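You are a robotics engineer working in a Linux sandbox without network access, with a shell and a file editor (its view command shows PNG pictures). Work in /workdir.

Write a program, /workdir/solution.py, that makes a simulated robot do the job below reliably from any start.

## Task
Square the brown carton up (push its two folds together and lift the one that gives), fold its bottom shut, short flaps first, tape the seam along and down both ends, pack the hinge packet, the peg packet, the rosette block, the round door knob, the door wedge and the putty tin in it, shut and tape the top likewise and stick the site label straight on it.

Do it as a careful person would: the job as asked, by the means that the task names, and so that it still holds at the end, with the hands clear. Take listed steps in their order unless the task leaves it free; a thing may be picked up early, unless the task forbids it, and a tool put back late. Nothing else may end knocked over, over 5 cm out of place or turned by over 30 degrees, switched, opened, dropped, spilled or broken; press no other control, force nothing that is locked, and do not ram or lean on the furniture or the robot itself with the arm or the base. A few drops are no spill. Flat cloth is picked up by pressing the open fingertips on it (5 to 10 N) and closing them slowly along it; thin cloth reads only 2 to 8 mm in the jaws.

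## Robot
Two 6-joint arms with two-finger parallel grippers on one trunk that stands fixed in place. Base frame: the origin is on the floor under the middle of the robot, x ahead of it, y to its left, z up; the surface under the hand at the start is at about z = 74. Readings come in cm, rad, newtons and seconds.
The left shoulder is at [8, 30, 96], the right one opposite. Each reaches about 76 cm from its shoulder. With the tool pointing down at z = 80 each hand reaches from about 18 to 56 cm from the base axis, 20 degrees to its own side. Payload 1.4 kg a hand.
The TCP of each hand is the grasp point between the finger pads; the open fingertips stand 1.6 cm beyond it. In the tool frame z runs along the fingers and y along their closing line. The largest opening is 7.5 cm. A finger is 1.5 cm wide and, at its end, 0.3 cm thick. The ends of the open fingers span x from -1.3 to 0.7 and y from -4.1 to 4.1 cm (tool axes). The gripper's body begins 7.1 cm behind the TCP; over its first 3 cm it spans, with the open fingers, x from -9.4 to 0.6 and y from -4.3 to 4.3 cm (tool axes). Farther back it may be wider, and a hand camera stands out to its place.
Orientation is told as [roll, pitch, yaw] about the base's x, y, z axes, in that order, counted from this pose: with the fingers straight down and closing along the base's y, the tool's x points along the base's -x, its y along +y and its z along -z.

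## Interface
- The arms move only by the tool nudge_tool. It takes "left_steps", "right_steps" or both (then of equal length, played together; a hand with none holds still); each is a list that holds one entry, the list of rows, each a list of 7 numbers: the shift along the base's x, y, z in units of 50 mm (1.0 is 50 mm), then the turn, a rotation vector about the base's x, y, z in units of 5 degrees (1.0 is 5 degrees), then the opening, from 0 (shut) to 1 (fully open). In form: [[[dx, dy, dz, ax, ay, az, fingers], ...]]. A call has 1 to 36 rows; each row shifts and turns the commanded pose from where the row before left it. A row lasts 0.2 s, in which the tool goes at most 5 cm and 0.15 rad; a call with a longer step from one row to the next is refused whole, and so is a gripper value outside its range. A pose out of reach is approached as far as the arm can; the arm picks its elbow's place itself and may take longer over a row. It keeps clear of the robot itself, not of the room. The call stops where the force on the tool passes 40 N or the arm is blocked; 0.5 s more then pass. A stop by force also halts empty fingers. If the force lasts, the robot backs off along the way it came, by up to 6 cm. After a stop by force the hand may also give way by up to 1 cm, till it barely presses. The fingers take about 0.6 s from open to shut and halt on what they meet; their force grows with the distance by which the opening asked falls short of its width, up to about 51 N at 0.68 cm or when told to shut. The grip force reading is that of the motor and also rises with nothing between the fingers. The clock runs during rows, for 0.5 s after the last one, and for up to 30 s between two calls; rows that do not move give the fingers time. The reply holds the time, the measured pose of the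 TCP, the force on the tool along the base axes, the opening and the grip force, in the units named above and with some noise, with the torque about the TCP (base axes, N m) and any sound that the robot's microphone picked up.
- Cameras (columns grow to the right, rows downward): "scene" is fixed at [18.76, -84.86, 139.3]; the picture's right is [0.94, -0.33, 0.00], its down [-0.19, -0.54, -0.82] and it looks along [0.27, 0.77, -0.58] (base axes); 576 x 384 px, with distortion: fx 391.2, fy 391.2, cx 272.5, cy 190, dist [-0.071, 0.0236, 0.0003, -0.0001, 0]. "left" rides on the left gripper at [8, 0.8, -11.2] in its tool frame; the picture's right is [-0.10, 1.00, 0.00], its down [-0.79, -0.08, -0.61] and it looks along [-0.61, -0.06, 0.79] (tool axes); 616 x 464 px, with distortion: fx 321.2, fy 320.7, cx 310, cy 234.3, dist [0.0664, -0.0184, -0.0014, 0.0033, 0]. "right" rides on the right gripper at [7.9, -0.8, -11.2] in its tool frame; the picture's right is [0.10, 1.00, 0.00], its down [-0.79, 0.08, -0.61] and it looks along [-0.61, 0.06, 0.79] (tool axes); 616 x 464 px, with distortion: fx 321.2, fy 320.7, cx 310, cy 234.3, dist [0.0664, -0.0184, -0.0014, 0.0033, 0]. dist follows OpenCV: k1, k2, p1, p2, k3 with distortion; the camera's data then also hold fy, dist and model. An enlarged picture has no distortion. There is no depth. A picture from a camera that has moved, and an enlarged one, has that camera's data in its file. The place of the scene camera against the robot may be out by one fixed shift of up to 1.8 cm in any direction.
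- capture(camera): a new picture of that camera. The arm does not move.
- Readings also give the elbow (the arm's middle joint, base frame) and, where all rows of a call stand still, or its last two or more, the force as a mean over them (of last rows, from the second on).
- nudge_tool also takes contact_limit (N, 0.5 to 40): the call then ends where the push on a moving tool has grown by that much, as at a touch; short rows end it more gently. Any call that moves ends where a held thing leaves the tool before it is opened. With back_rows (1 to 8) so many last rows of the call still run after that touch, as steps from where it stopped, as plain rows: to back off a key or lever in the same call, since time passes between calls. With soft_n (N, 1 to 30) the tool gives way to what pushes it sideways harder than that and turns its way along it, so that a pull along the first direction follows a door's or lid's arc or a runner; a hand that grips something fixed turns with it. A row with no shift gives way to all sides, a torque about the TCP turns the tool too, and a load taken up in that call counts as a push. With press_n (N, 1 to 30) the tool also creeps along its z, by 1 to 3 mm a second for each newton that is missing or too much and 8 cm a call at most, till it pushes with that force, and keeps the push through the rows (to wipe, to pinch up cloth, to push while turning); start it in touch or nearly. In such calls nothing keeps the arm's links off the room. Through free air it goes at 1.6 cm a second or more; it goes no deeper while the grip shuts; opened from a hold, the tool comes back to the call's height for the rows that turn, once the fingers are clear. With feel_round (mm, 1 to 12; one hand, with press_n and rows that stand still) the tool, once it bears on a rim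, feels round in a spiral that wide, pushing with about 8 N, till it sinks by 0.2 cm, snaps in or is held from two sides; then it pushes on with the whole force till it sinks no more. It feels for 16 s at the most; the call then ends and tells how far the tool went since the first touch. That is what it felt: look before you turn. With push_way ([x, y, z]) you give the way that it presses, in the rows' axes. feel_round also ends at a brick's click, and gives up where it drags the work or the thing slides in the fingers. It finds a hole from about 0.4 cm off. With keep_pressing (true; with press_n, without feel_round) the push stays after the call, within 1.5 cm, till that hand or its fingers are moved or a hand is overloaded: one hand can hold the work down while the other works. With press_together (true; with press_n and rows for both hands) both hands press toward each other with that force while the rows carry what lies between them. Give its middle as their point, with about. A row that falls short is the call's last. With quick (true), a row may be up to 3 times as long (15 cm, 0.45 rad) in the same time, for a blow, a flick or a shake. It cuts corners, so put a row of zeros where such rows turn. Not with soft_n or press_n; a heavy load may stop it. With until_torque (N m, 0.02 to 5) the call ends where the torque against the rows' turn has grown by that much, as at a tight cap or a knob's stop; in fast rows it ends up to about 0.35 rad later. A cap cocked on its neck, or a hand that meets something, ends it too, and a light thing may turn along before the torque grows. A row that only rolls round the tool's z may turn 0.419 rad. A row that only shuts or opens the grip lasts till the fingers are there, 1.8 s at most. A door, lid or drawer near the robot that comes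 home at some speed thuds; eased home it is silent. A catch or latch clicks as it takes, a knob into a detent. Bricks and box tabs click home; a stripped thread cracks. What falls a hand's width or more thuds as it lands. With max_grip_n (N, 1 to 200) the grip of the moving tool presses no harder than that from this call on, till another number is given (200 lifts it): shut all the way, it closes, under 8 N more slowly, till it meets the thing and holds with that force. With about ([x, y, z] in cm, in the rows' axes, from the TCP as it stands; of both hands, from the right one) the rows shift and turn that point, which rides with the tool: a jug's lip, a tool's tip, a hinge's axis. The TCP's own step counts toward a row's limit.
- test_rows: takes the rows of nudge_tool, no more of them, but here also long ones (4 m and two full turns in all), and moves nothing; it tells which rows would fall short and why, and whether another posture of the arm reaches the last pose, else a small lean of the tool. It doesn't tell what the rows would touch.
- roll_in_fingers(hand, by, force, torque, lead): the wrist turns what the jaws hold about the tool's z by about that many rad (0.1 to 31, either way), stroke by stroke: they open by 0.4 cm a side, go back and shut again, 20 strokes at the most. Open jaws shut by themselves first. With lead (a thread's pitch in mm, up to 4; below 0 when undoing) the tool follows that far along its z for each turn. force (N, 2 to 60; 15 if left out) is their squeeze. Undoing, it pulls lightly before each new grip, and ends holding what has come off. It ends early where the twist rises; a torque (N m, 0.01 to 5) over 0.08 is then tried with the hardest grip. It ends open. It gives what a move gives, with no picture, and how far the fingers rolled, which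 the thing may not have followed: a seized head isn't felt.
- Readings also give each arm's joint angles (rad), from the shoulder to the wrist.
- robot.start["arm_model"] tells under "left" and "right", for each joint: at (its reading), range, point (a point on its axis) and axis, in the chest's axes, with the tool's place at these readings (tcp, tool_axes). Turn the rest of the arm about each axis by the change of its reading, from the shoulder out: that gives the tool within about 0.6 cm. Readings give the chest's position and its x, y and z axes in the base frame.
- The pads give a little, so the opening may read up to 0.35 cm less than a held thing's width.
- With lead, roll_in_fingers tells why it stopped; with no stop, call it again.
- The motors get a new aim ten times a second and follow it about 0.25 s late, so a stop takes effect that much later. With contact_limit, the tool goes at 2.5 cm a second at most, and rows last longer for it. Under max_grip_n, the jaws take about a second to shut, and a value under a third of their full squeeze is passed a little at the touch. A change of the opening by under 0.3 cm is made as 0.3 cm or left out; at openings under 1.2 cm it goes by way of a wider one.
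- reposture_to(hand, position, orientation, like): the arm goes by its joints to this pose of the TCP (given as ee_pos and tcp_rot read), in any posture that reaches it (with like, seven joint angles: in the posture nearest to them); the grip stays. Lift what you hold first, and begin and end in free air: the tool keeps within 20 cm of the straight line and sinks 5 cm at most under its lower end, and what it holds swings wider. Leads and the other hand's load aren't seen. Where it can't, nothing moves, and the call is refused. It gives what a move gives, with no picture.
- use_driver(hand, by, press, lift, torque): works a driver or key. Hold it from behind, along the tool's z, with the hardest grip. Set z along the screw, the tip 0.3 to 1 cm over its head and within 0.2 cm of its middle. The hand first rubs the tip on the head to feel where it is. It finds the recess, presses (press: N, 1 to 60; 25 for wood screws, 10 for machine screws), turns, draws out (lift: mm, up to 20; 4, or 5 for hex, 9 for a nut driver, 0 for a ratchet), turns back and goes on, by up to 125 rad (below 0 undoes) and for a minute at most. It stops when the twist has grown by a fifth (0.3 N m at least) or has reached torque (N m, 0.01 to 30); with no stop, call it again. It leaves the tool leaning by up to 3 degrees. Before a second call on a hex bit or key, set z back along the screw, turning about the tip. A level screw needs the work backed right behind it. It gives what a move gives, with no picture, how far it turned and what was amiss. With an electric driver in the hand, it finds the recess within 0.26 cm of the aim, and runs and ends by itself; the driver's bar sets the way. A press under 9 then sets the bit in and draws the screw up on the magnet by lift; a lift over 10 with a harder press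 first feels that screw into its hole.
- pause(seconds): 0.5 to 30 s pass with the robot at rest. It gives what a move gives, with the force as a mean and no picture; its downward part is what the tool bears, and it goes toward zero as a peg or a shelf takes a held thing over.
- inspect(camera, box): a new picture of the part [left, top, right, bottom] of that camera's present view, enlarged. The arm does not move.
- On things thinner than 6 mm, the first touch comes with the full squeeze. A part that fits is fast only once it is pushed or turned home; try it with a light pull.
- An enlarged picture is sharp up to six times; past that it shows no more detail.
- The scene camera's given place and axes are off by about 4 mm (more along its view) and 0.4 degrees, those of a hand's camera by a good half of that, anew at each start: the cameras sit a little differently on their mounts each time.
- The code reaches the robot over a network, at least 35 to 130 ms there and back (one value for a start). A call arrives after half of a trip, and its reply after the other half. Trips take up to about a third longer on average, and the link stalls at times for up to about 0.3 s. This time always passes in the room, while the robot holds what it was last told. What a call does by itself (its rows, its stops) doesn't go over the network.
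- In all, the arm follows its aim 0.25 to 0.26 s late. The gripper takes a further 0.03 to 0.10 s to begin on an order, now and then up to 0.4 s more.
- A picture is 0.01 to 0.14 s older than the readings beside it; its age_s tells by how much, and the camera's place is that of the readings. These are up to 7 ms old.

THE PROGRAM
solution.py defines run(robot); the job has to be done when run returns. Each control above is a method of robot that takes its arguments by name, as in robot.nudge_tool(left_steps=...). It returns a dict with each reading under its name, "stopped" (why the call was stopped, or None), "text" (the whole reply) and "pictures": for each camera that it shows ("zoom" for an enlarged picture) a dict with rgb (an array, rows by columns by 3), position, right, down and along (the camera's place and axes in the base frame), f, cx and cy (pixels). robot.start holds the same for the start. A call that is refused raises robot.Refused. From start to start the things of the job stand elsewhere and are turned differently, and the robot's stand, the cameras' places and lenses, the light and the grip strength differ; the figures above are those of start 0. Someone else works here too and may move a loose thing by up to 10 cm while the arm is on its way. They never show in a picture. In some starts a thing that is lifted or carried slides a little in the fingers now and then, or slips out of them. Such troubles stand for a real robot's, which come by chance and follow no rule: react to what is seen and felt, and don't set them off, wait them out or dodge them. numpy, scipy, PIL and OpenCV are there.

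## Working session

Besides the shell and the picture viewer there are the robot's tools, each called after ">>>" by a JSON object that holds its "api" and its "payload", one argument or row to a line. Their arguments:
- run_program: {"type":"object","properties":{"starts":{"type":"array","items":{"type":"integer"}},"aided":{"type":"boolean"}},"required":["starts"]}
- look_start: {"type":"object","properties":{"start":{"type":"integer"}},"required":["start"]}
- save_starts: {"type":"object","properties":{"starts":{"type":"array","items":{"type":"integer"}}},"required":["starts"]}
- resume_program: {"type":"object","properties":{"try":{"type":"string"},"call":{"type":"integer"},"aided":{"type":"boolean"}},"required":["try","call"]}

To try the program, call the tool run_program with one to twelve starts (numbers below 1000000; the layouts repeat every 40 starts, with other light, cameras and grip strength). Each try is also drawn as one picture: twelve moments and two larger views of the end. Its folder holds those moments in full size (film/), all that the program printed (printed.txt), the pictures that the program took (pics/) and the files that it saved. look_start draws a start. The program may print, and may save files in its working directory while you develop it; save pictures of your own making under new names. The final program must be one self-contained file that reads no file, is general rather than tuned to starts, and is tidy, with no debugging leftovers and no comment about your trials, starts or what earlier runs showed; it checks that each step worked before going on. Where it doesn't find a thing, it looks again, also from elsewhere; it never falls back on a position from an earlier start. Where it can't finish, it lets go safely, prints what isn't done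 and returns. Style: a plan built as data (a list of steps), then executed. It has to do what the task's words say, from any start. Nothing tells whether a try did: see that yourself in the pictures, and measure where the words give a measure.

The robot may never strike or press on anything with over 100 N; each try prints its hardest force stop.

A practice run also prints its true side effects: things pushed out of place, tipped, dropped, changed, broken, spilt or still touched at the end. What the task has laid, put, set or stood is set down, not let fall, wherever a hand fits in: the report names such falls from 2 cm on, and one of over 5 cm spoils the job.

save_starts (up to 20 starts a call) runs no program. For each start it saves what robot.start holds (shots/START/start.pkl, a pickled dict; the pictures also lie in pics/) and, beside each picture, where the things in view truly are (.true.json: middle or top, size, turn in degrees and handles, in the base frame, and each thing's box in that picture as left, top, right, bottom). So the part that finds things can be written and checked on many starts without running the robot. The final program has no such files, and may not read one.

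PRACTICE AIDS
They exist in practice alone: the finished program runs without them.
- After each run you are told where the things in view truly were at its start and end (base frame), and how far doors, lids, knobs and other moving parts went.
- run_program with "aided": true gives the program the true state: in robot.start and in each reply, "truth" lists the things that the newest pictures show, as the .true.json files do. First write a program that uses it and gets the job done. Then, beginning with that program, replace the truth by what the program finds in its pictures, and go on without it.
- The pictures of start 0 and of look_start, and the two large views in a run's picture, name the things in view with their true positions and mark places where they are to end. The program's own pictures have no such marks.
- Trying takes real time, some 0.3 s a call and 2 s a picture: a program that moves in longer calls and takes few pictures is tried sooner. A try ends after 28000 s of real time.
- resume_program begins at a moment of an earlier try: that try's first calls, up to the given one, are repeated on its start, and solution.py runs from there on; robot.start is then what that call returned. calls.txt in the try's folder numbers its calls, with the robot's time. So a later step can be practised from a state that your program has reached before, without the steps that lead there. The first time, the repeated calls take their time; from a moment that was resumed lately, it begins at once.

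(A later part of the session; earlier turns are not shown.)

```bash
cd /workdir && cat dev/x10.py && cat runs/120_start122/log.txt | cut -c1-220 | tail -40
```

```text
def lay_over(bot):
    box = bot.things['carton']
    goal = box.but(place=vec(max(43, bot.known['work place'][0] - 1), -1, TABLE), yaw=0.0, pitch=90.0)
    nip = vec(-5.6, 0, -1.9)
    start, end = (at.centre + at.axes @ nip for at in (box, goal))

    def stage(hand, share, height, push=0.0, away=0.0):
        F = turn(Z, box.yaw * (1 - share))
        out, ahead = F @ Y * SIDE[hand], F @ turn(Y, 35 + 35 * share) @ X
        R = frame(ahead * cos(40) - out * sin(40), SIDE[hand] * (ahead * sin(40) + out * cos(40)))
        return tip(level(start + (end - start) * share, height) + out * (LONG + CARD + 0.25 + away), R), R, 0, -push * out

    travel(bot, **{h: stage(h, 0, start[2] + 2, away=3)[:3] for h in HANDS})
    bot.both(lambda h: [stage(h, 0, start[2], away=0.8)], settle=2)
    bot.both(lambda h: [stage(h, 0, start[2]), stage(h, 0, start[2], 8.5)], step=0.6)
    spy_nip(bot, 'nip')
    bot.both(lambda h: [stage(h, 0.5, TABLE + 17.5, 8.5)], step=1)
    spy_nip(bot, 'half')
    bot.both(lambda h: [stage(h, 1, TABLE + 21, 8.5)], step=0.5, rest=6)
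    spy_nip(bot, 'hang')
    for z in (17, 15.5, end[2] - 0.5 - TABLE):
        bot.both(lambda h: [stage(h, 1, TABLE + z, 8.5)], step=0.6); spy_nip(bot, 'low'); spy(bot, 'low'); bot.robot.capture(camera='scene')
    bot.both(lambda h: [stage(h, 1, end[2] - 0.5), stage(h, 1, end[2], away=1.5)], step=0.6); spy_nip(bot, 'free'); spy(bot, 'free'); bot.robot.capture(camera='scene')
    bot.both(lambda h: [stage(h, 1, end[2] + 4, away=3)]); spy_nip(bot, 'free'); bot.robot.capture(camera='scene')
    bot.things['carton'] = goal.but(pitch=-90.0, skew=-box.skew, upper=box.lower, lower=[90] * 4)
    find(bot, 'carton')
K = [i for i, (aim, _) in enumerate(PLAN) if aim.startswith('turn the carton over')][0]
def run(robot): dev_play(robot, PLAN[:K] + [('over', [(always, lay_over)])], 1)
resumed /workdir/runs/119_start122/index.pkl 500.0 0.07 check_strip
   <nip> angle 0 [-6.5 11.4 -1.1] [ -4.5 -12.7  -1.3] P [-1.  -5.5  2.3] [-2.8  4.7  2.4]
   <half> angle 24 [-5.3 13.   1.2] [ -5.  -11.3   1.4] P [-2.4 -5.6  1.8] [-1.2  6.   0. ]
   <hang> angle 79 [-6.5 14.3  1.1] [-7.1 -9.9  0.7] P [-0.8 -6.2  2.3] [0.6 6.4 0.3]
   <low> angle 94 [-4.6 14.3 -0.6] [-5.  -9.9 -1.3] P [-0.4 -6.8  1.7] [0.5 5.8 0.9]
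   <low> t=517 xy=[40.  -0.8] yaw=-1 skew=2 up=[90  0 90  0] lo=[94 92  0 90] DZ=-3.2 TILT=68 op 0.0 0.0
   <low> angle 113 [-4.3 14.2 -1.7] [ -4.1 -10.   -2.3] P [-0.1 -8.3 -1.5] [ 0.1  6.5 -0.4]
   <low> t=518 xy=[40.5 -0.8] yaw=-1 skew=2 up=[ 0  0 90  0] lo=[94 92  0  0] DZ=-3.7 TILT=67 op 0.0 0.0
   <low> angle 112 [-2.5 14.2 -1.1] [ -2.5 -10.   -1.5] P [ 0.2 -8.6 -1.6] [ 0.   6.3 -0.1]
   <low> t=519 xy=[40.4 -0.7] yaw=-1 skew=2 up=[ 0  0 90 90] lo=[94 92  0 90] DZ=-3.7 TILT=68 op 0.0 0.0
   <free> angle 90 [-3.1 15.9  1. ] [ -3.2 -12.4   1. ] P [-0.1  0.4  0.3] [-0.4 -0.9  1.2]
   <free> t=521 xy=[38.1 -0.6] yaw=-3 skew=2 up=[ 0  0 90 90] lo=[94 92  0 90] DZ=-4.9 TILT=90 op 0.0 0.0
   <free> angle 90 [-7.4 17.5  1.7] [ -7.6 -13.9   1.6] P [-1.6  0.8  0.5] [-1.3 -0.7  0.3]
   seen xy=[38.1 -0.6] yaw=-3 skew=1 up=[ 0 -3  0 -1] m=0.10[  0.57   0.84 203.94] | err [-0. -0.] -0 sk -1 fl [ 0 -3  0 -1] lo [94 90 90 90]
== 26 lay_over t=525.6 call=251 cpu=3 mb=190
== 27 let_go t=535.2 call=257 cpu=0 mb=190
ALL DONE
```

```bash
cd /workdir && ls runs/120_start122/pics | head -30; grep -h -A3 "<nip>" runs/119_start*/log.txt runs/117_start*/log.txt runs/116_start*/log.txt | grep -v "^--" | cut -c1-150 | grep -v "<half>" | head -90
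```

```text
280_scene.json
280_scene.png
282_scene.json
282_scene.png
284_scene.json
284_scene.png
286_scene.json
286_scene.png
288_scene.json
288_scene.png
290_left.json
290_left.png
291_right.json
291_right.png
   <nip> t=121 xy=[41.7 -4.1] yaw=0 skew=-88 up=[0 0 0 0] lo=[0 0 0 0] op 0.0 0.0
[nip] t=121 l p=[41.5 16.5 75.6] dp=[ 0.1 -0.4  0.1] dR=[-1. -0. -0.] P=[ 0.2 -2.4 -0.2] op=0.0 q=[ 21  36 111  19  95  20] lag=[ 1  1 -1 -1 -2  1]
[nip] t=121 r p=[ 41.4 -24.8  75.8] dp=[0.3 0.4 0.2] dR=[ 0. -0.  0.] P=[ 0.3  2.3 -0.6] op=0.0 q=[  8  32 117  15  92   8] lag=[ 1  1 -1  0 -2  1]
   <slid> t=124 xy=[45.4 -6.9] yaw=0 skew=-88 up=[0 0 0 0] lo=[0 0 0 0] op 0.0 0.0
   <nip> angle 0 [-7.  11.7 -1. ] [ -4.1 -12.5  -1.5] P [ 0.3 -6.8  1.3] [-0.9  7.6  0.2]
   <hang> angle 103 [-6.4 12.4 -0.4] [ -6.5 -12.   -0.7] P [-0.5 -7.1  1.7] [0.3 7.  0.4]
   seen xy=[40.6 -0.8] yaw=-1 skew=2 up=[ 6  0 -1 -1] m=0.10[  0.53   0.83 179.63] | err [-0.1  0.1] 1 sk -0 fl [ 6  0  0 -1] lo [90 93 90 90]
   <nip> t=127 xy=[51.9 12.3] yaw=1 skew=-88 up=[0 0 0 0] lo=[0 0 0 0] op 0.0 0.0
[nip] t=127 l p=[45.3 32.4 75.9] dp=[ 0.1 -0.2  0. ] dR=[ 0. -0. -0.] P=[ 0.1 -2.5  0. ] op=0.0 q=[ -3  38 107  20  90  -2] lag=[ 1 -1  1  0 -3  1]
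[nip] t=127 r p=[46.2 -8.5 76.2] dp=[0.  0.9 0.3] dR=[ 1. -0.  0.] P=[ 0.9  2.2 -1.7] op=0.0 q=[28 49 86 31 96 25] lag=[ 1  1 -1 -2 -2  1]
   <slid> t=130 xy=[49.6  5.8] yaw=1 skew=-88 up=[0 0 0 0] lo=[0 0 0 0] op 0.0 0.0
   <nip> angle -0 [-6.9 11.4 -1.4] [ -4.8 -12.7  -1.7] P [-1.2 -5.2  2.5] [-2.5  5.2  2. ]
   <hang> angle 112 [-6.7 12.2 -1.1] [ -6.7 -12.1  -1.6] P [-0.8 -6.1  2.4] [0.1 5.7 1. ]
   seen xy=[30.9 -1.9] yaw=3 skew=1 up=[ 2 -1 -1  1] m=-0.03[  0.2    0.75 140.42] | err [ 0.2 -1.5] 2 sk -1 fl [ 0 -1  0  0] lo [94 92 90 90] DZ=0.2 
   <nip> t=130 xy=[42.7  1.7] yaw=2 skew=-88 up=[0 0 0 0] lo=[0 0 0 0] op 0.0 0.0
[nip] t=130 l p=[41.6 22.2 75.6] dp=[ 0.4 -0.6  0.4] dR=[-1. -1. -0.] P=[ 0.5 -2.1 -0.9] op=0.0 q=[ 12  34 116  15  93  13] lag=[ 1  1  0  0 -2  1]
[nip] t=130 r p=[ 42.7 -18.9  75.5] dp=[0.2 0.4 0.2] dR=[ 0. -0. -0.] P=[ 0.4  2.7 -0.8] op=0.0 q=[ 17  37 110  18  94  15] lag=[ 1  1 -1 -1 -2  1]
   <slid> t=133 xy=[45.8 -2.3] yaw=-0 skew=-88 up=[0 0 0 0] lo=[0 0 0 0] op 0.0 0.0
   <nip> angle 0 [-6.7 11.8 -1.6] [ -4.4 -12.5  -2.1] P [-2.7 -4.7  2.8] [-3.8  3.6  3.6]
   <hang> angle 105 [-6.  12.3 -0.4] [ -6.3 -12.   -0.6] P [-0.3 -7.1  1.7] [-0.2  5.   2.4]
   seen xy=[40.   0.2] yaw=-2 skew=1 up=[ 1  2 -3 -4] m=0.07[  0.36   0.78 179.96] | err [-0.1  1.2] -1 sk -1 fl [ 1  2  0 -3] lo [90 93 90 90] DZ=-0.
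   <nip> t=161 xy=[38.7 14.9] yaw=-1 skew=-88 up=[0 0 0 0] lo=[0 0 0 0] op 0.0 0.0
[nip] t=161 l p=[38.4 35.5 75.2] dp=[-0.5 -0.4 -0.1] dR=[-1.  0. -0.] P=[-0.  -2.2  1.1] op=0.0 q=[-10  29 125  11  87 -11] lag=[ 1 -1  0  0 -2  1]
[nip] t=161 r p=[38.2 -5.6 75.7] dp=[0.3 0.5 0.1] dR=[ 1. -0. -0.] P=[ 0.3  2.6 -0.3] op=0.0 q=[ 37  40 103  24  99  38] lag=[ 1  0 -1 -2 -1  1]
   <slid> t=166 xy=[45.5  8.3] yaw=-1 skew=-88 up=[0 0 0 0] lo=[0 0 0 0] op 0.0 0.0
   <nip> angle 0 [-6.2 11.9 -1.2] [ -4.5 -12.3  -1.4] P [-3.4 -2.5  4.8] [-2.3  5.1  2.1]
   <hang> angle 101 [-5.5 12.3  0.1] [ -6.1 -11.9  -0.4] P [-0.1 -6.3  1.3] [0.1 6.3 1.2]
   seen xy=[41.8 -1.3] yaw=-1 skew=4 up=[-2 -1 -2 -2] m=0.10[  0.52   0.89 200.77] | err [ 0.  -0.3] 0 sk 2 fl [-2 -1  0 -2] lo [90 93 90 90] DZ=-0.4 
   <nip> t=126 xy=[43.7 -1.8] yaw=22 skew=-88 up=[0 0 0 0] lo=[0 0 0 0] op 0.0 0.0
[nip] t=126 l p=[36.3 17.1 75.8] dp=[ 0.6 -0.5  0.3] dR=[-1. -1.  0.] P=[ 1.2 -2.2 -1.4] op=0.0 q=[ 23  28 125  15 100  43] lag=[ 1  1 -1 -2 -1  1]
[nip] t=126 r p=[ 50.8 -21.5  75.4] dp=[0. 0. 0.] dR=[-0. -0. -1.] P=[-0.9  2.7  0.1] op=0.0 q=[ 11  50  86  30  88 -10] lag=[ 1 -1  1  0 -3  1]
   <slid> t=130 xy=[44.8 -4.4] yaw=5 skew=-88 up=[0 0 0 0] lo=[0 0 0 0] op 0.0 0.0
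   <nip> angle 0 [-6.7 11.7 -1.4] [ -4.6 -12.6  -1.2] P [-1.8 -4.7  3. ] [ 0.4  8.8 -0.8]
   <hang> angle 90 [-5.8 12.4 -0.3] [ -6.3 -12.1  -0.3] P [-0.4 -6.7  2. ] [ 0.7  8.4 -0.7]
   seen xy=[41.5 -0.7] yaw=0 skew=2 up=[1 0 0 1] m=0.09[  0.49   0.78 188.  ] | err [-0.1  0.3] 1 sk -0 fl [1 0 0 1] lo [94 90 90 90]
   <nip> t=129 xy=[49.1 12.4] yaw=-10 skew=-88 up=[0 0 0 0] lo=[0 0 0 0] op 0.0 0.0
[nip] t=129 l p=[51.8 32.4 75.3] dp=[ 0.  -0.3 -0.1] dR=[-0.  0. -0.] P=[-0.2 -2.4 -0.3] op=0.0 q=[  1  50  87  27 100  -8] lag=[ 1 -1  1  1 -2  1]
[nip] t=129 r p=[45.8 -7.9 75.9] dp=[0.3 0.5 0.3] dR=[ 1. -1.  0.] P=[ 0.6  2.5 -1. ] op=0.0 q=[29 49 86 32 99 37] lag=[ 1  1 -1 -1 -1  1]
   <slid> t=134 xy=[45.7  1.7] yaw=-2 skew=-88 up=[0 0 0 0] lo=[0 0 0 0] op 0.0 0.0
   <nip> angle 0 [-6.2 11.7 -1.1] [ -4.5 -12.5  -1. ] P [-1.3 -5.1  2.8] [ 1.1  8.9 -1.3]
   <hang> angle 94 [-5.4 12.3 -0.1] [ -6.1 -12.   -0.5] P [-0.7 -6.5  2.2] [ 0.9  7.4 -0.1]
   seen xy=[42.  -0.8] yaw=-1 skew=1 up=[ 0 -1 -4 -5] m=0.10[  0.58   0.82 173.29] | err [0. 0.] 0 sk -1 fl [ 0 -1  0 -4] lo [90 94 90 90] DZ=-0.6 TIL
   <nip> t=133 xy=[42.7  8. ] yaw=23 skew=-88 up=[0 0 0 0] lo=[0 0 0 0] op 0.0 0.0
[nip] t=133 l p=[34.5 26.9 75.8] dp=[ 0.5 -0.3  0.1] dR=[-1. -1.  0.] P=[ 1.1 -2.1 -0.6] op=0.0 q=[  6  21 136   8  97  28] lag=[ 1  1 -1 -1 -2  1]
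[nip] t=133 r p=[ 50.5 -11.3  75.5] dp=[-0.   0.1 -0.1] dR=[-0. -0. -0.] P=[-0.9  2.8 -0.2] op=0.0 q=[23 55 75 35 90  0] lag=[ 1 -1  1  0 -3  1]
   <slid> t=138 xy=[45.6  2.1] yaw=1 skew=-88 up=[0 0 0 0] lo=[0 0 0 0] op 0.0 0.0
   <nip> angle 0 [-6.1 11.8 -0.9] [ -4.6 -12.7  -1.8] P [-0.9 -6.2  1.7] [0.1 7.4 0.7]
   <hang> angle 99 [-6.  12.1 -0.7] [ -5.8 -12.4  -0.5] P [-0.2 -7.4  1.4] [ 1.   7.3 -0.2]
   seen xy=[42.5 -0.7] yaw=1 skew=0 up=[-2 -2  0 -2] m=0.10[  0.5    0.86 195.37] | err [-0. -0.] 0 sk -1 fl [-2 -2  0 -2] lo [90 93 90 90]
   <nip> t=122 xy=[42.2 14.7] yaw=15 skew=-88 up=[0 0 0 0] lo=[0 0 0 0] op 0.0 0.0
[nip] t=122 l p=[36.2 34.4 75.7] dp=[ 0.3 -0.3  0.1] dR=[-0. -0.  0.] P=[ 1.  -2.  -0.5] op=0.0 q=[ -9  25 132   8  91   6] lag=[ 1  0 -1  0 -2  1]
[nip] t=122 r p=[46.7 -5.5 75.9] dp=[0.3 0.4 0.3] dR=[ 0. -0. -0.] P=[-0.2  2.7 -1.5] op=0.0 q=[31 53 78 34 94 16] lag=[ 1  1  0 -1 -2  1]
   <slid> t=128 xy=[46.2  1.8] yaw=-0 skew=-88 up=[0 0 0 0] lo=[0 0 0 0] op 0.0 0.0
   <nip> angle 0 [-7.2 11.7 -1.6] [ -4.5 -12.6  -1.8] P [-0.9 -5.9  2.2] [-2.4  5.1  2. ]
   <hang> angle 99 [-6.2 12.4 -0.9] [ -6.7 -12.   -0.9] P [-0.4 -6.9  1.9] [-0.   6.8  0.2]
   seen xy=[41.7 -1.1] yaw=-1 skew=1 up=[ 0  0 -1 -4] m=0.11[  0.61   0.86 176.74] | err [-0.1 -0. ] 0 sk -1 fl [ 0  0  0 -3] lo [90 93 90 90]
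   <nip> t=127 xy=[41.7 -4.5] yaw=1 skew=-88 up=[0 0 0 0] lo=[0 0 0 0] op 0.0 0.0
[nip] t=127 l p=[41.3 16.1 75.8] dp=[ 0.2 -0.4  0.2] dR=[-0. -0.  0.] P=[ 0.5 -2.4 -1.1] op=0.0 q=[ 21  36 111  19  96  22] lag=[ 1  1 -1 -1 -2  1]
[nip] t=127 r p=[ 42.  -25.   75.9] dp=[0.3 0.5 0.3] dR=[ 1. -0. -0.] P=[ 0.2  2.1 -0.8] op=0.0 q=[  8  33 116  16  91   7] lag=[ 1  0 -1  0 -2  1]
   <slid> t=129 xy=[45.1 -6.8] yaw=-0 skew=-88 up=[0 0 0 0] lo=[0 0 0 0] op 0.0 0.0
   <nip> angle 0 [-6.5 12.  -1.7] [ -5.7 -12.2  -2.1] P [-3.4 -3.   4.5] [-2.1  5.3  2.6]
   <hang> angle 103 [-6.7 12.5 -0.8] [ -7.6 -11.8  -1.3] P [-0.3 -6.6  2.1] [ 0.3  6.7 -0. ]
   seen xy=[41.6 -0.9] yaw=-1 skew=1 up=[ 0  0 -1 -6] m=0.11[  0.67   0.83 175.36] | err [-0.   0.2] -0 sk -1 fl [ 0  0  0 -5] lo [93 90 90 90]
   <nip> t=127 xy=[47.5 18.3] yaw=2 skew=-88 up=[0 0 0 0] lo=[0 0 0 0] op 0.0 0.0
[nip] t=127 l p=[46.1 38.8 75.3] dp=[-0.1 -0.1 -0.2] dR=[ 0. -0.  0.] P=[ 0.  -2.9  1.2] op=0.0 q=[-12  42 101  22  88  -9] lag=[ 1 -1  1  0 -3  1]
[nip] t=127 r p=[48.4 -2.5 75.9] dp=[0.3 0.6 0.2] dR=[ 1. -0. -1.] P=[ 0.2  2.6 -1.1] op=0.0 q=[33 60 64 42 97 30] lag=[ 1  1 -1 -1 -2  1]
   <slid> t=131 xy=[45.6  7.2] yaw=-1 skew=-88 up=[0 0 0 0] lo=[0 0 0 0] op 0.0 0.0
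   <nip> angle -0 [-7.1 11.5 -1.8] [ -4.8 -12.7  -1.8] P [-2.3 -4.   3.7] [ 1.1  9.9 -1.6]
   <hang> angle 110 [-6.  12.2 -0.9] [ -6.9 -12.1  -1.3] P [-0.1 -7.3  2. ] [ 0.6  8.  -0.3]
   seen xy=[36.8 -0.8] yaw=1 skew=1 up=[-2  2  0 -1] m=0.10[  0.6    0.83 218.1 ] | err [0.1 0.1] 0 sk -1 fl [-2  2  0 -1] lo [94 92 90 90]
   <nip> t=131 xy=[46.5  4.6] yaw=33 skew=-88 up=[0 0 0 0] lo=[0 0 0 0] op 0.0 0.0
[nip] t=131 l p=[35.  21.3 75.6] dp=[ 0.5 -0.5  0.1] dR=[-0. -1.  0.] P=[ 1.4 -2.1  1.3] op=0.0 q=[ 17  25 131  14 101  49] lag=[ 1  0 -1 -2 -1  1]
[nip] t=131 r p=[ 57.2 -13.7  75.2] dp=[ 0.1 -0.1 -0.1] dR=[-0. -1.  0.] P=[-2.1  2.6  1. ] op=0.0 q=[ 17  59  69  27  83 -15] lag=[ 1 -1  1  0 -3  2]
   <slid> t=136 xy=[45.6  1. ] yaw=1 skew=-88 up=[0 0 0 0] lo=[0 0 0 0] op 0.0 0.0
   <nip> angle -0 [-6.4 11.7 -1.4] [ -4.5 -12.7  -1.7] P [-5.7 -1.1  6.3] [-2.5  5.4  2.4]
   <hang> angle 95 [-5.9 12.  -0.9] [ -5.7 -12.5  -0. ] P [-0.3 -6.6  2.3] [0.6 7.3 0.7]
   seen xy=[42.1 -1. ] yaw=2 skew=1 up=[ 3 -1 -1 -3] m=0.09[  0.48   0.84 178.2 ] | err [ 0.1 -0.3] 1 sk -1 fl [ 3 -1  0 -3] lo [90 93 90 90]
   <nip> t=131 xy=[52.7  0.3] yaw=9 skew=-88 up=[0 0 0 0] lo=[0 0 0 0] op 0.0 0.0
[nip] t=131 l p=[48.8 20.4 75.4] dp=[ 0.2 -0.4  0.2] dR=[-0.  0. -0.] P=[ 1.1 -2.3 -1.7] op=0.0 q=[13 47 92 28 95 21] lag=[ 1  1  0 -1 -2  1]
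[nip] t=131 r p=[ 54.8 -20.4  75.2] dp=[-0.2  0.3  0. ] dR=[-0.  0.  0.] P=[ 0.2  2.5 -0.6] op=0.0 q=[11 59 68 39 91  2] lag=[ 1 -1 -1  0 -3  1]
   <slid> t=134 xy=[51.1 -3.2] yaw=1 skew=-88 up=[0 0 0 0] lo=[0 0 0 0] op 0.0 0.0
   <nip> angle 0 [-6.3 12.  -1.5] [ -5.3 -12.4  -1.9] P [ 0.6 -8.1  0.1] [-0.1  7.7  0.7]
   <hang> angle 94 [-5.6 12.3 -0.6] [ -6.3 -12.1  -0.6] P [ 0.  -7.5  1.7] [0.7 7.3 0.5]
   seen xy=[42. -1.] yaw=1 skew=-0 up=[ 5 -1  0 -4] m=0.07[  0.38   0.77 187.38] | err [-0.2 -0.1] 0 sk -2 fl [ 5 -1  0 -4] lo [90 93 90 90]
   <nip> t=130 xy=[42.3  3.1] yaw=-7 skew=-88 up=[0 0 0 0] lo=[0 0 0 0] op 0.0 0.0
[nip] t=130 l p=[43.8 23.6 75.3] dp=[-0.2 -0.3  0. ] dR=[-0.  1. -0.] P=[ 0.4 -2.4 -0.5] op=0.0 q=[  9  38 109  19  90   2] lag=[ 1 -1  0  0 -2  1]
[nip] t=130 r p=[ 39.7 -17.3  75.7] dp=[0.6 0.5 0.4] dR=[ 1. -1.  0.] P=[ 0.6  2.7 -1.2] op=0.0 q=[ 20  33 117  16  96  26] lag=[ 1  1 -1 -1 -2  1]
   <slid> t=133 xy=[45.8 -0.8] yaw=-1 skew=-88 up=[0 0 0 0] lo=[0 0 0 0] op 0.0 0.0
   <nip> angle 0 [-6.7 11.8 -1.8] [ -4.8 -12.5  -1.4] P [-2.4 -4.2  4. ] [-3.1  4.1  2.4]
   <hang> angle 99 [-6.  12.6 -0.2] [ -6.2 -11.8  -0.7] P [ 0.1 -7.4  1.2] [-0.1  5.4  2.1]
```

```bash
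cd /workdir && cat src/z_plan.py src/y_mend.py
```

```text
# ---------------------------------------------------------------- the plan

def always(bot):
    return True


def still_flat(bot):
    return bot.things['carton'].skew < -30 and lying(bot)


def lying(bot):
    return bot.things['carton'].pitch != 0


def closed_end_up(bot):
    return not lying(bot) and bot.things['carton'].lower[0] < 45


def short_flaps_up(bot):
    return min(bot.things['carton'].upper[:2]) < 70 or 'jammed' in bot.known


def long_flaps_up(bot):
    return min(bot.things['carton'].upper[2:]) < 80


def unheld(bot):
    return not norm(bot.left.push)


def label_on_feeder(bot):
    return 'label grip' not in bot.known or label_not_laid(bot) and refit(bot, 'feeder', watch(bot, 'feeder', ['right'], 0))


def label_not_laid(bot):
    return 'label' not in bot.known


def shut_and_tape(end, depth, hold):
    """The stages for one end of the carton; its short flaps are bent to `depth` degrees for `hold` seconds."""
    strip = [(long_flaps_up, fold_long_flaps), (unheld, set_straight), (unheld, hold_down), (always, fetch_gun, REVERSED),
             (always, lay_tape), (always, cut_tape), (always, lay_gun_by), (always, check_strip)]
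    return [(f'fold the {end} shut and tape its seam', [(short_flaps_up, fold_short_flaps, depth, hold), *strip]),
            ('turn the carton round', [(always, swap_ends)]),
            (f'tape the {end} down its other end', strip)]


# Each stage is an aim and its steps; each step is a condition, an action and the action's arguments.
PLAN = [
    ('calibrate the arms and cameras', [(always, calibrate)]),
    ('find the things', [(always, take_stock)]),
    ('lay the tape gun ready', [(always, park_gun)]),
    ('clear the work place', [(always, clear_work_place)]),
    ('square the carton up', [(still_flat, bring_carton), (still_flat, square_up), (lying, stand_up), (always, true_up)]),
    *shut_and_tape('bottom', 153, 3),
    ('turn the carton over', [(closed_end_up, lay_over), (lying, stand_up)]),
    *[(f'pack thing {number + 1} of {len(ITEMS)}', [(always, pack_one)]) for number in range(len(ITEMS))],
    *shut_and_tape('top', 138, 30),
    ('put the tape gun back', [(always, make_room_for_gun), (always, return_gun)]),
    ('stick the label on', [(label_on_feeder, take_label), (label_not_laid, lay_label), (always, press_label)]),
]
ATTEMPTS = 4


def carry_out(bot, aim, steps):
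    """Runs a stage; after trouble it puts things right and begins anew. Returns the trouble that remains, if any."""
    trouble = None
    for _ in range(ATTEMPTS):
        try:
            if trouble:
                print(f'Trying again to {aim}: {trouble}.')
                recover(bot)
            for condition, action, *arguments in steps:
                if condition(bot):
                    bot.known['carton before'] = bot.things.get('carton')
                    action(bot, *arguments)
            return None
        except (Trouble, bot.robot.Refused) as error:
            trouble = error
    return trouble


def run(robot):
    bot, undone = Bot(robot), []
    for number, (aim, steps) in enumerate(PLAN):
        trouble = carry_out(bot, aim, steps)
        if trouble:
            undone.append(f'{aim} ({trouble})')
            if not isinstance(trouble, Doubt):
                undone += [later for later, _ in PLAN[number + 1:]]
                break
    try:
        let_go(bot)
    except (Trouble, robot.Refused) as trouble:
        undone.append(f'take the hands clear ({trouble})')
    print('Not done: ' + '; '.join(undone) + '.' if undone else 'The carton is packed, taped and labelled.')


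# ---------------------------------------------------------------- putting things right after trouble

def withdraw(bot, arm):
    """Takes the push off a hand and draws it back along its fingers, then upward till it is clear of all things."""
    (p, R), opening = arm.aim, np.clip(arm.grip or arm.opening / 7.5 + 0.2, 0.25, 1) * (not arm.holds)
    way = [(p - 3 * R[:, 2] * (not arm.holds) + up * Z, R) for up in range(1, 25, 2)]
    way = [pose for pose in way if joints(arm.hand, *pose)[1] > -0.05]
    free = [clearance(bot, arm.hand, pose, 7.5 * opening, blocks_of(bot), -1) > 2 for pose in [(p, R), *way]]
    bot.go(arm.hand, (None, None, opening, NONE), rest=2)
    if way and not free[0]:
        bot.go(arm.hand, *way[:(free + [True]).index(True)], step=1.5)


def let_go(bot, keep=None):
    """Sets down what the hands hold, but for one thing to keep, and takes them clear of the work."""
    bot.wait(1)
    for name, place in bot.lost.items():
        if name in SIZES:
            bot.things[name] = Thing((30, 30, 20) if name == 'gun' else (12, 12, 8), place, name=name)
    for arm in (bot.right, bot.left):
        if arm.holds in {'carton', 'label'} - {keep}:
            arm.hold(None)
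        withdraw(bot, arm)
    if bot.right.holds == 'gun':
        lay_gun_by(bot)
    if bot.left.holds:
        set_down(bot, *bot.known['taken'])
    travel(bot, **{h: (*posture(h, REST), bot.arm[h].idle()) for h in HANDS})


def recover(bot):
    """Frees the hands, then finds out how the carton stands and where anything that has slipped out lies."""
    let_go(bot, keep='label')
    for name in list(bot.lost):
        if name in SIZES:
            require(search(bot, name, HANDS, 40), f'the {name} is not found')
        del bot.lost[name]
    if 'carton' in bot.things:
        box = bot.things['carton']
        if box.upper[2] > 60 and not bot.known['taped']:
            bot.things['carton'] = box.but(upper=(90, 90, 48, 48))
        find(bot, 'carton', 'skew')
```

```bash
cd /workdir && cat src/a_base.py
```

```text
"""Makes up a flat carton, packs it, tapes it shut and labels it, with two arms.

Lengths are in cm, angles in degrees (joint angles in rad), forces in N; all in the base frame.
"""
import re
from contextlib import suppress
from functools import cache, cached_property

import cv2
import numpy as np
from scipy.sparse import coo_matrix
from scipy.sparse.csgraph import connected_components
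from scipy.spatial.distance import cdist
from scipy.spatial.transform import Rotation

TABLE = 74.0
HANDS = ('left', 'right')
SIDE = {'left': 1.0, 'right': -1.0}
X, Y, Z = np.eye(3)
NONE = np.zeros(3)
DOWN = np.diag([-1.0, 1.0, -1.0])


class Trouble(Exception):
    """A step did not give what it should."""


class Doubt(Trouble):
    """A result does not look right, but the rest of the job can go on."""


class Shifted(Trouble):
    """A thing does not lie as the plan for it had assumed; nothing has been touched yet."""


def require(condition, message, kind=Trouble):
    if not condition:
        raise kind(message)


# ---------------------------------------------------------------- geometry

def vec(*values):
    return np.array(values, float)


def norm(v):
    return np.linalg.norm(v, axis=-1)


def unit(v):
    return np.asarray(v, float) / norm(v)


def sin(degrees):
    return np.sin(np.radians(degrees))


def cos(degrees):
    return np.cos(np.radians(degrees))


def wrap(degrees, period=360):
    return (degrees + period / 2) % period - period / 2


def heading(v):
    return np.degrees(np.arctan2(v[1], v[0]))


def level(p, z):
    return vec(p[0], p[1], z)


def spin(v):
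    """Rotation matrix of a rotation vector."""
    return cv2.Rodrigues(np.asarray(v, float))[0]


def rotvec(R):
    return Rotation.from_matrix(R).as_rotvec()


def turn(axis, degrees):
    return spin(unit(axis) * np.radians(degrees))


def rpy(roll=0.0, pitch=0.0, yaw=0.0):
    """Tool axes, counted from fingers down; a negative pitch points them ahead."""
    return turn(Z, yaw) @ turn(Y, pitch) @ turn(X, roll) @ DOWN


def frame(z, y):
    x = unit(np.cross(y, z))
    return np.column_stack([x, np.cross(unit(z), x), unit(z)])


def tip(p, R):
    """The TCP for fingertips at p."""
    return p - 1.6 * R[:, 2]


# ---------------------------------------------------------------- the arms

LIMITS = np.array([[-2.58, 3.01], [-1.53, 2.05], [0.04, 3.05], [-1.53, 1.53], [0.04, 3.10], [-2.05, 2.05]])
STIFFNESS = vec(80, 80, 80, 11, 10, 10)
SLACK = vec(0.007, 0.020, 0.017, 0.017, 0.013, 0.013)
WRIST = vec(4.4, 0, 16.63)
FULL_GRIP, GENTLE_GRIP = 200, 30


def chain(hand, q):
    """Tool position and axes, and each joint's point and axis, at the joint angles q."""
    s = SIDE[hand]
    axes = [-s * Z, Y, Y, Y, s * X, s * Z]
    links = [vec(6, 30 * s, 96), 2 * X, 26.4 * Z, vec(24.5, 0, 6.0), -7.4 * Z, NONE]
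    p, R, points, ways = NONE, np.eye(3), [], []
    for link, axis, angle in zip(links, axes, q - vec(0, 0, 1, 1, 1, 0) * np.pi / 2):
        p = p + R @ link
        points.append(p)
        ways.append(R @ axis)
        R = R @ spin(axis * angle)
    R = R @ DOWN
    return p + R @ WRIST, R, np.array(points), np.array(ways)


def joints(hand, p, R):
    """Joint angles for a tool pose, and their least distance from a limit (below 0: out of reach)."""
    s = SIDE[hand]
    w = p - R @ WRIST - vec(6, 30 * s, 96)
    azimuth = np.arctan2(w[1], w[0])
    L = spin(-azimuth * Z) @ R
    side = np.arcsin(np.clip(L[1, 2], -1, 1))
    pitch = (np.arctan2(-L[2, 2], L[0, 2]) + 2.0) % (2 * np.pi) - 2.0
    M = (spin((pitch - np.pi / 2) * Y) @ spin(side * X)).T @ L @ DOWN
    r, h = np.hypot(w[0], w[1]) - 2 - 7.4 * np.cos(pitch), w[2] + 7.4 * np.sin(pitch)
    d, upper, lower = np.hypot(r, h), 26.4, np.hypot(24.5, 6.0)
    bend = np.arccos(np.clip((d * d - upper ** 2 - lower ** 2) / (2 * upper * lower), -1, 1))
    shoulder = np.arctan2(r, h) - np.arctan2(lower * np.sin(bend), upper + lower * np.cos(bend))
    elbow = bend + np.arctan2(6.0, 24.5)
    q = vec(-s * azimuth, shoulder, elbow, pitch - shoulder - elbow + np.pi / 2, np.pi / 2 + s * side,
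            s * np.arctan2(M[1, 0], M[0, 0]))
    return q, min(np.min(q - LIMITS[:, 0]), np.min(LIMITS[:, 1] - q), (upper + lower - d) / 5)


def read_pose(reading, hand):
    return np.array(reading[hand + '_ee_pos']), rpy(*np.degrees(reading[hand + '_tcp_rot']))


class Arm:
    """One arm: where it is meant to be, and the command that brings its soft joints there."""

    def __init__(self, hand, reading):
        self.hand = hand
        self.offset, self.mount, self.table = np.zeros(6), np.zeros(6), None
        self.grip = min(1.0, reading[hand + '_opening'] / 7.5)
        self.read(reading)
        self.sent, self.astray, self.squeeze = self.read_at, False, FULL_GRIP
        self.restart()
        self.hold(None)

    def hold(self, name, spheres=(), load=(0.0, NONE), point=1.2 * Z):
        """Notes what the hand holds: the spheres that fill it, its weight and middle, and its work point, in tool axes."""
        self.holds, self.width, self.load, self.point = name, self.opening, load, point
        self.held = np.reshape(spheres, (-1, 4))

    def has_lost(self, text):
        return self.holds and (f'({self.hand} hand): the held thing left' in text or self.opening < self.width / 2 - 0.05)

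    def read(self, reading):
        self.read_at = read_pose(reading, self.hand)
        self.opening = reading[self.hand + '_opening']

    def restart(self):
        self.aim, self.way, self.bias, self.push = self.pose(), np.zeros(6), np.zeros(6), NONE

    def angles(self):
        return joints(self.hand, *self.read_at)[0] + self.offset

    def pose(self):
        return chain(self.hand, self.angles())[:2]

    def tips(self):
        p, R = self.pose()
        return p + 1.6 * R[:, 2]

    def idle(self):
        """The opening for a way through free air."""
        return 0 if self.holds else 1

    def levers(self, q, point):
        p, R, points, axes = chain(self.hand, q)
        return np.cross(axes, p + R @ point - points) / 100

    def felt(self):
        """The hand's push on its work, from how far the joints trail their command."""
        q = self.angles()
        lag = joints(self.hand, *self.sent)[0] + self.offset - q - SLACK * self.way
        torque = STIFFNESS * lag - self.levers(q, self.load[1])[:, 2] * self.load[0]
        weight = 1 / (STIFFNESS * SLACK + 0.2)
        return np.linalg.lstsq(self.levers(q, self.point) * weight[:, None], torque * weight, rcond=None)[0]

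    def command(self, q, push):
        """The pose to ask for; where a joint meets its limit, the others keep the work point in place."""
        torque = self.levers(q, self.point) @ push + self.levers(q, self.load[1])[:, 2] * self.load[0]
        wish = q - self.offset + SLACK * self.way + self.bias + torque / STIFFNESS
        held = np.clip(wish, LIMITS[:, 0], LIMITS[:, 1])
        if np.any(held != wish):
            levers = self.levers(q, self.point).T
            held[:3] += np.linalg.lstsq(levers[:, :3], levers @ (wish - held), rcond=0.08)[0]
        return chain(self.hand, held)[:2]


def swing(hand, start, end, lift=0.0):
    """Waypoints from one pose to another, evenly through the joints."""
    q0, q1 = joints(hand, *start)[0], joints(hand, *end)[0]
    count = int(np.abs(q1 - q0).max() / 0.12) + 1
    way = []
    for share in np.arange(1, count + 1) / count:
        p, R = chain(hand, q0 + (q1 - q0) * share)[:2]
        way.append((p + Z * lift * np.sin(np.pi * share), R))
    return way


def finely(poses, stages):
    """The stages, with as many between them as keep every row within the robot's longest step."""
    fine = []
    for stage in stages:
        steps = [(p - p0, rotvec(R @ R0.T)) for (p0, R0, *_), (p, R, _) in zip(poses, stage)]
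        count = max(int(max(norm(shift) / 4.9, norm(angle) / 0.147)) + 1 for shift, angle in steps)
        fine += [[(p - shift * rest, spin(-angle * rest) @ R, opening) for (p, R, opening), (shift, angle) in zip(stage, steps)]
                 for rest in np.arange(count)[::-1] / count]
        poses = stage
    return fine


def rows_of(start, goals):
    return [np.r_[(p - p0) / 5, np.degrees(rotvec(R @ R0.T)) / 5, opening].tolist()
            for (p0, R0, *_), (p, R, opening) in zip([start, *goals], goals)]


class Bot:
    """The robot, with its readings and pictures put right by what the survey has found."""

    def __init__(self, robot):
        self.robot = robot
        self.arm = {h: Arm(h, robot.start) for h in HANDS}
        self.left, self.right = self.arm['left'], self.arm['right']
        self.heard = ''
        self.known = {}
        self.things = {}
        self.lost = {}
        self.misgrips = []

    def take(self, reply):
        for arm in self.arm.values():
            arm.read(reply)
        self.heard += ''.join(re.findall(r'heard:(.*\w)', reply['text']))
        return reply

    def wait(self, seconds):
        self.take(self.robot.pause(seconds=seconds))

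    def limit_grip(self, hand, newtons):
        arm = self.arm[hand]
        if arm.squeeze != newtons:
            self.take(self.robot.nudge_tool(**{hand + '_steps': [[[0.0] * 6 + [arm.grip]]]}, max_grip_n=newtons))
            arm.squeeze = newtons

    def send(self, goals):
        """Plays (position, axes, opening) goals for each hand.

        Any stop sets the commands of both hands to their readings. After a harmless one they are taken up again.
        """
        hands, todo, mishaps = list(goals), list(zip(*goals.values())), 0
        while todo:
            arms = [self.arm[h] for h in hands]
            todo = finely([arm.sent for arm in arms], todo)
            size = int(np.ceil(len(todo) / np.ceil(len(todo) / 36)))
            rows = {arm.hand + '_steps': [rows_of(arm.sent, part)] for arm, part in zip(arms, zip(*todo[:size]))}
            reply = self.take(self.robot.nudge_tool(**rows))
            stop, short = reply['stopped'] or '', 'out of reach' in reply['text']
            cut = re.search(r'row (\d+)', stop or reply['text']) if stop or short else None
            size = min(size, int(cut[1])) if cut else size
            for arm, (p, R, opening) in zip(arms, todo[size - 1]):
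                arm.sent, arm.grip = (p, R), opening
                if f'{arm.hand} hand out of reach' in reply['text']:
                    arm.sent, arm.astray = arm.command(arm.angles(), arm.push), True
            if stop:
                still = [arm for arm in self.arm.values() if arm not in arms]
                hands += [arm.hand for arm in still]
                todo = [(*stage, *((*arm.sent, arm.grip) for arm in still)) for stage in todo]
                for arm in self.arm.values():
                    arm.sent = arm.read_at
            emptied = [arm for arm in self.arm.values() if arm.has_lost(reply['text'])]
            mishaps += 3 if stop else bool(cut)
            if emptied or mishaps > 8 or stop and not re.search('left the tool|was blocked;', stop):
                for h in hands:
                    self.arm[h].restart()
                for arm in emptied:
                    self.lose(arm)
                raise Trouble('a move was stopped')
            todo = todo[size - bool(stop):]
            if len(todo) == 1 and '(right hand): the arm was blocked' in stop and self.right.load[0]:
                last = dict(zip(hands, todo[0]))
                self.set_command(self.right, *last['right'][:2])
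                hands, todo = ['left'], [(last['left'],)]

    def set_command(self, arm, p, R):
        """Commands a pose near the present one outright, also where a load makes the arm trail it by far."""
        with suppress(self.robot.Refused):
            angles = Rotation.from_matrix(R @ DOWN).as_euler('xyz')
            self.take(self.robot.reposture_to(hand=arm.hand, position=p.tolist(), orientation=angles.tolist()))
            arm.sent, arm.astray = (p, R), False

    def lose(self, arm):
        """Notes where a thing has slipped out of a hand."""
        name, (p, R) = arm.holds, arm.pose()
        self.lost[name] = p + R @ arm.load[1]
        arm.hold(None)
        raise Trouble(f'the {name} has slipped from the fingers')

    def move(self, left=None, right=None, step=3.0, turn_step=0.11, rest=0, settle=0):
        """Straight legs through waypoints (position, axes, opening, push); None keeps a value."""
        ways = {h: way for h, way in zip(HANDS, (left, right)) if way is not None}
        goals = {h: [] for h in ways}
        now = {h: (*self.arm[h].aim, self.arm[h].grip, self.arm[h].push) for h in ways}
        q = {h: joints(h, *self.arm[h].aim)[0] for h in ways}
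        for k in range(max(len(way) for way in ways.values())):
            given = {h: (*(way[k] if k < len(way) else ()), *[None] * 4) for h, way in ways.items()}
            to = {h: [old if new is None else new for old, new in zip(now[h], given[h])] for h in ways}
            legs = {h: (to[h][0] - now[h][0], rotvec(to[h][1] @ now[h][1].T), to[h][3] - now[h][3]) for h in ways}
            count = max(int(max(norm(shift) / step, norm(angle) / turn_step, norm(push) / 2.5) - 1e-6) + 1
                        for shift, angle, push in legs.values())
            for h, (shift, angle, push) in legs.items():
                arm = self.arm[h]
                for share in np.arange(1, count + 1) / count:
                    ahead = self.solve(h, now[h][0] + shift * share, spin(angle * share) @ now[h][1], to[h][2])
                    arm.way = np.clip(arm.way + (ahead - q[h]) / 0.002, -1, 1)
                    q[h] = ahead
                    goals[h].append((*arm.command(ahead, now[h][3] + push * share), to[h][2]))
            now = to
        for h in ways:
            goals[h] += goals[h][-1:] * rest
            self.arm[h].aim, self.arm[h].push = tuple(now[h][:2]), now[h][3]
        self.send(goals)
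        for _ in range(settle):
            self.settle(ways)

    def regain(self):
        """In free air: gives a hand whose command is no longer known exactly a new one."""
        for arm in self.arm.values():
            if (arm.astray or norm(arm.pose()[0] - arm.aim[0]) > 3) and not norm(arm.push):
                self.set_command(arm, *arm.sent)

    def solve(self, hand, p, R, opening):
        q, margin = joints(hand, p, R)
        require(margin > -0.2, f'the {hand} hand cannot reach {np.round(p)}')
        return q

    def settle(self, hands):
        """Takes out what friction has left between the aim and the readings."""
        goals = {}
        for h in hands:
            arm = self.arm[h]
            p, R = arm.pose()
            if norm(p - arm.aim[0]) > 0.12 or norm(rotvec(R @ arm.aim[1].T)) > 0.02:
                q = joints(h, *arm.aim)[0]
                gap = np.clip(q - arm.angles(), -0.05, 0.05)
                off = np.abs(gap) > 0.0015
                arm.bias = arm.bias + off * gap * np.where(gap * arm.way > 0, 0.9, 0.4)
                arm.way = np.where(off, np.sign(gap), arm.way)
                goals[h] = [(*arm.command(q, arm.push), arm.grip)] * 2
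        if goals:
            self.send(goals)

    def feel_down(self, *hands):
        """Lowers hands that are nearly in touch till they bear lightly on what lies under them."""
        for _ in range(3):
            aims = {h: level(self.arm[h].aim[0], min(self.arm[h].aim[0][2], self.arm[h].pose()[0][2])) for h in hands}
            self.move(**{h: [(p, None, None, -3 * Z)] for h, p in aims.items()}, step=0.4, rest=1)

    def go(self, hand, *way, **options):
        self.move(**{hand: way}, **options)

    def both(self, way_of, **options):
        self.move(*(way_of(h) for h in HANDS), **options)

    def look(self, hand):
        return View(hand, self.robot.capture(camera=hand)['pictures'][hand], self.arm)
```

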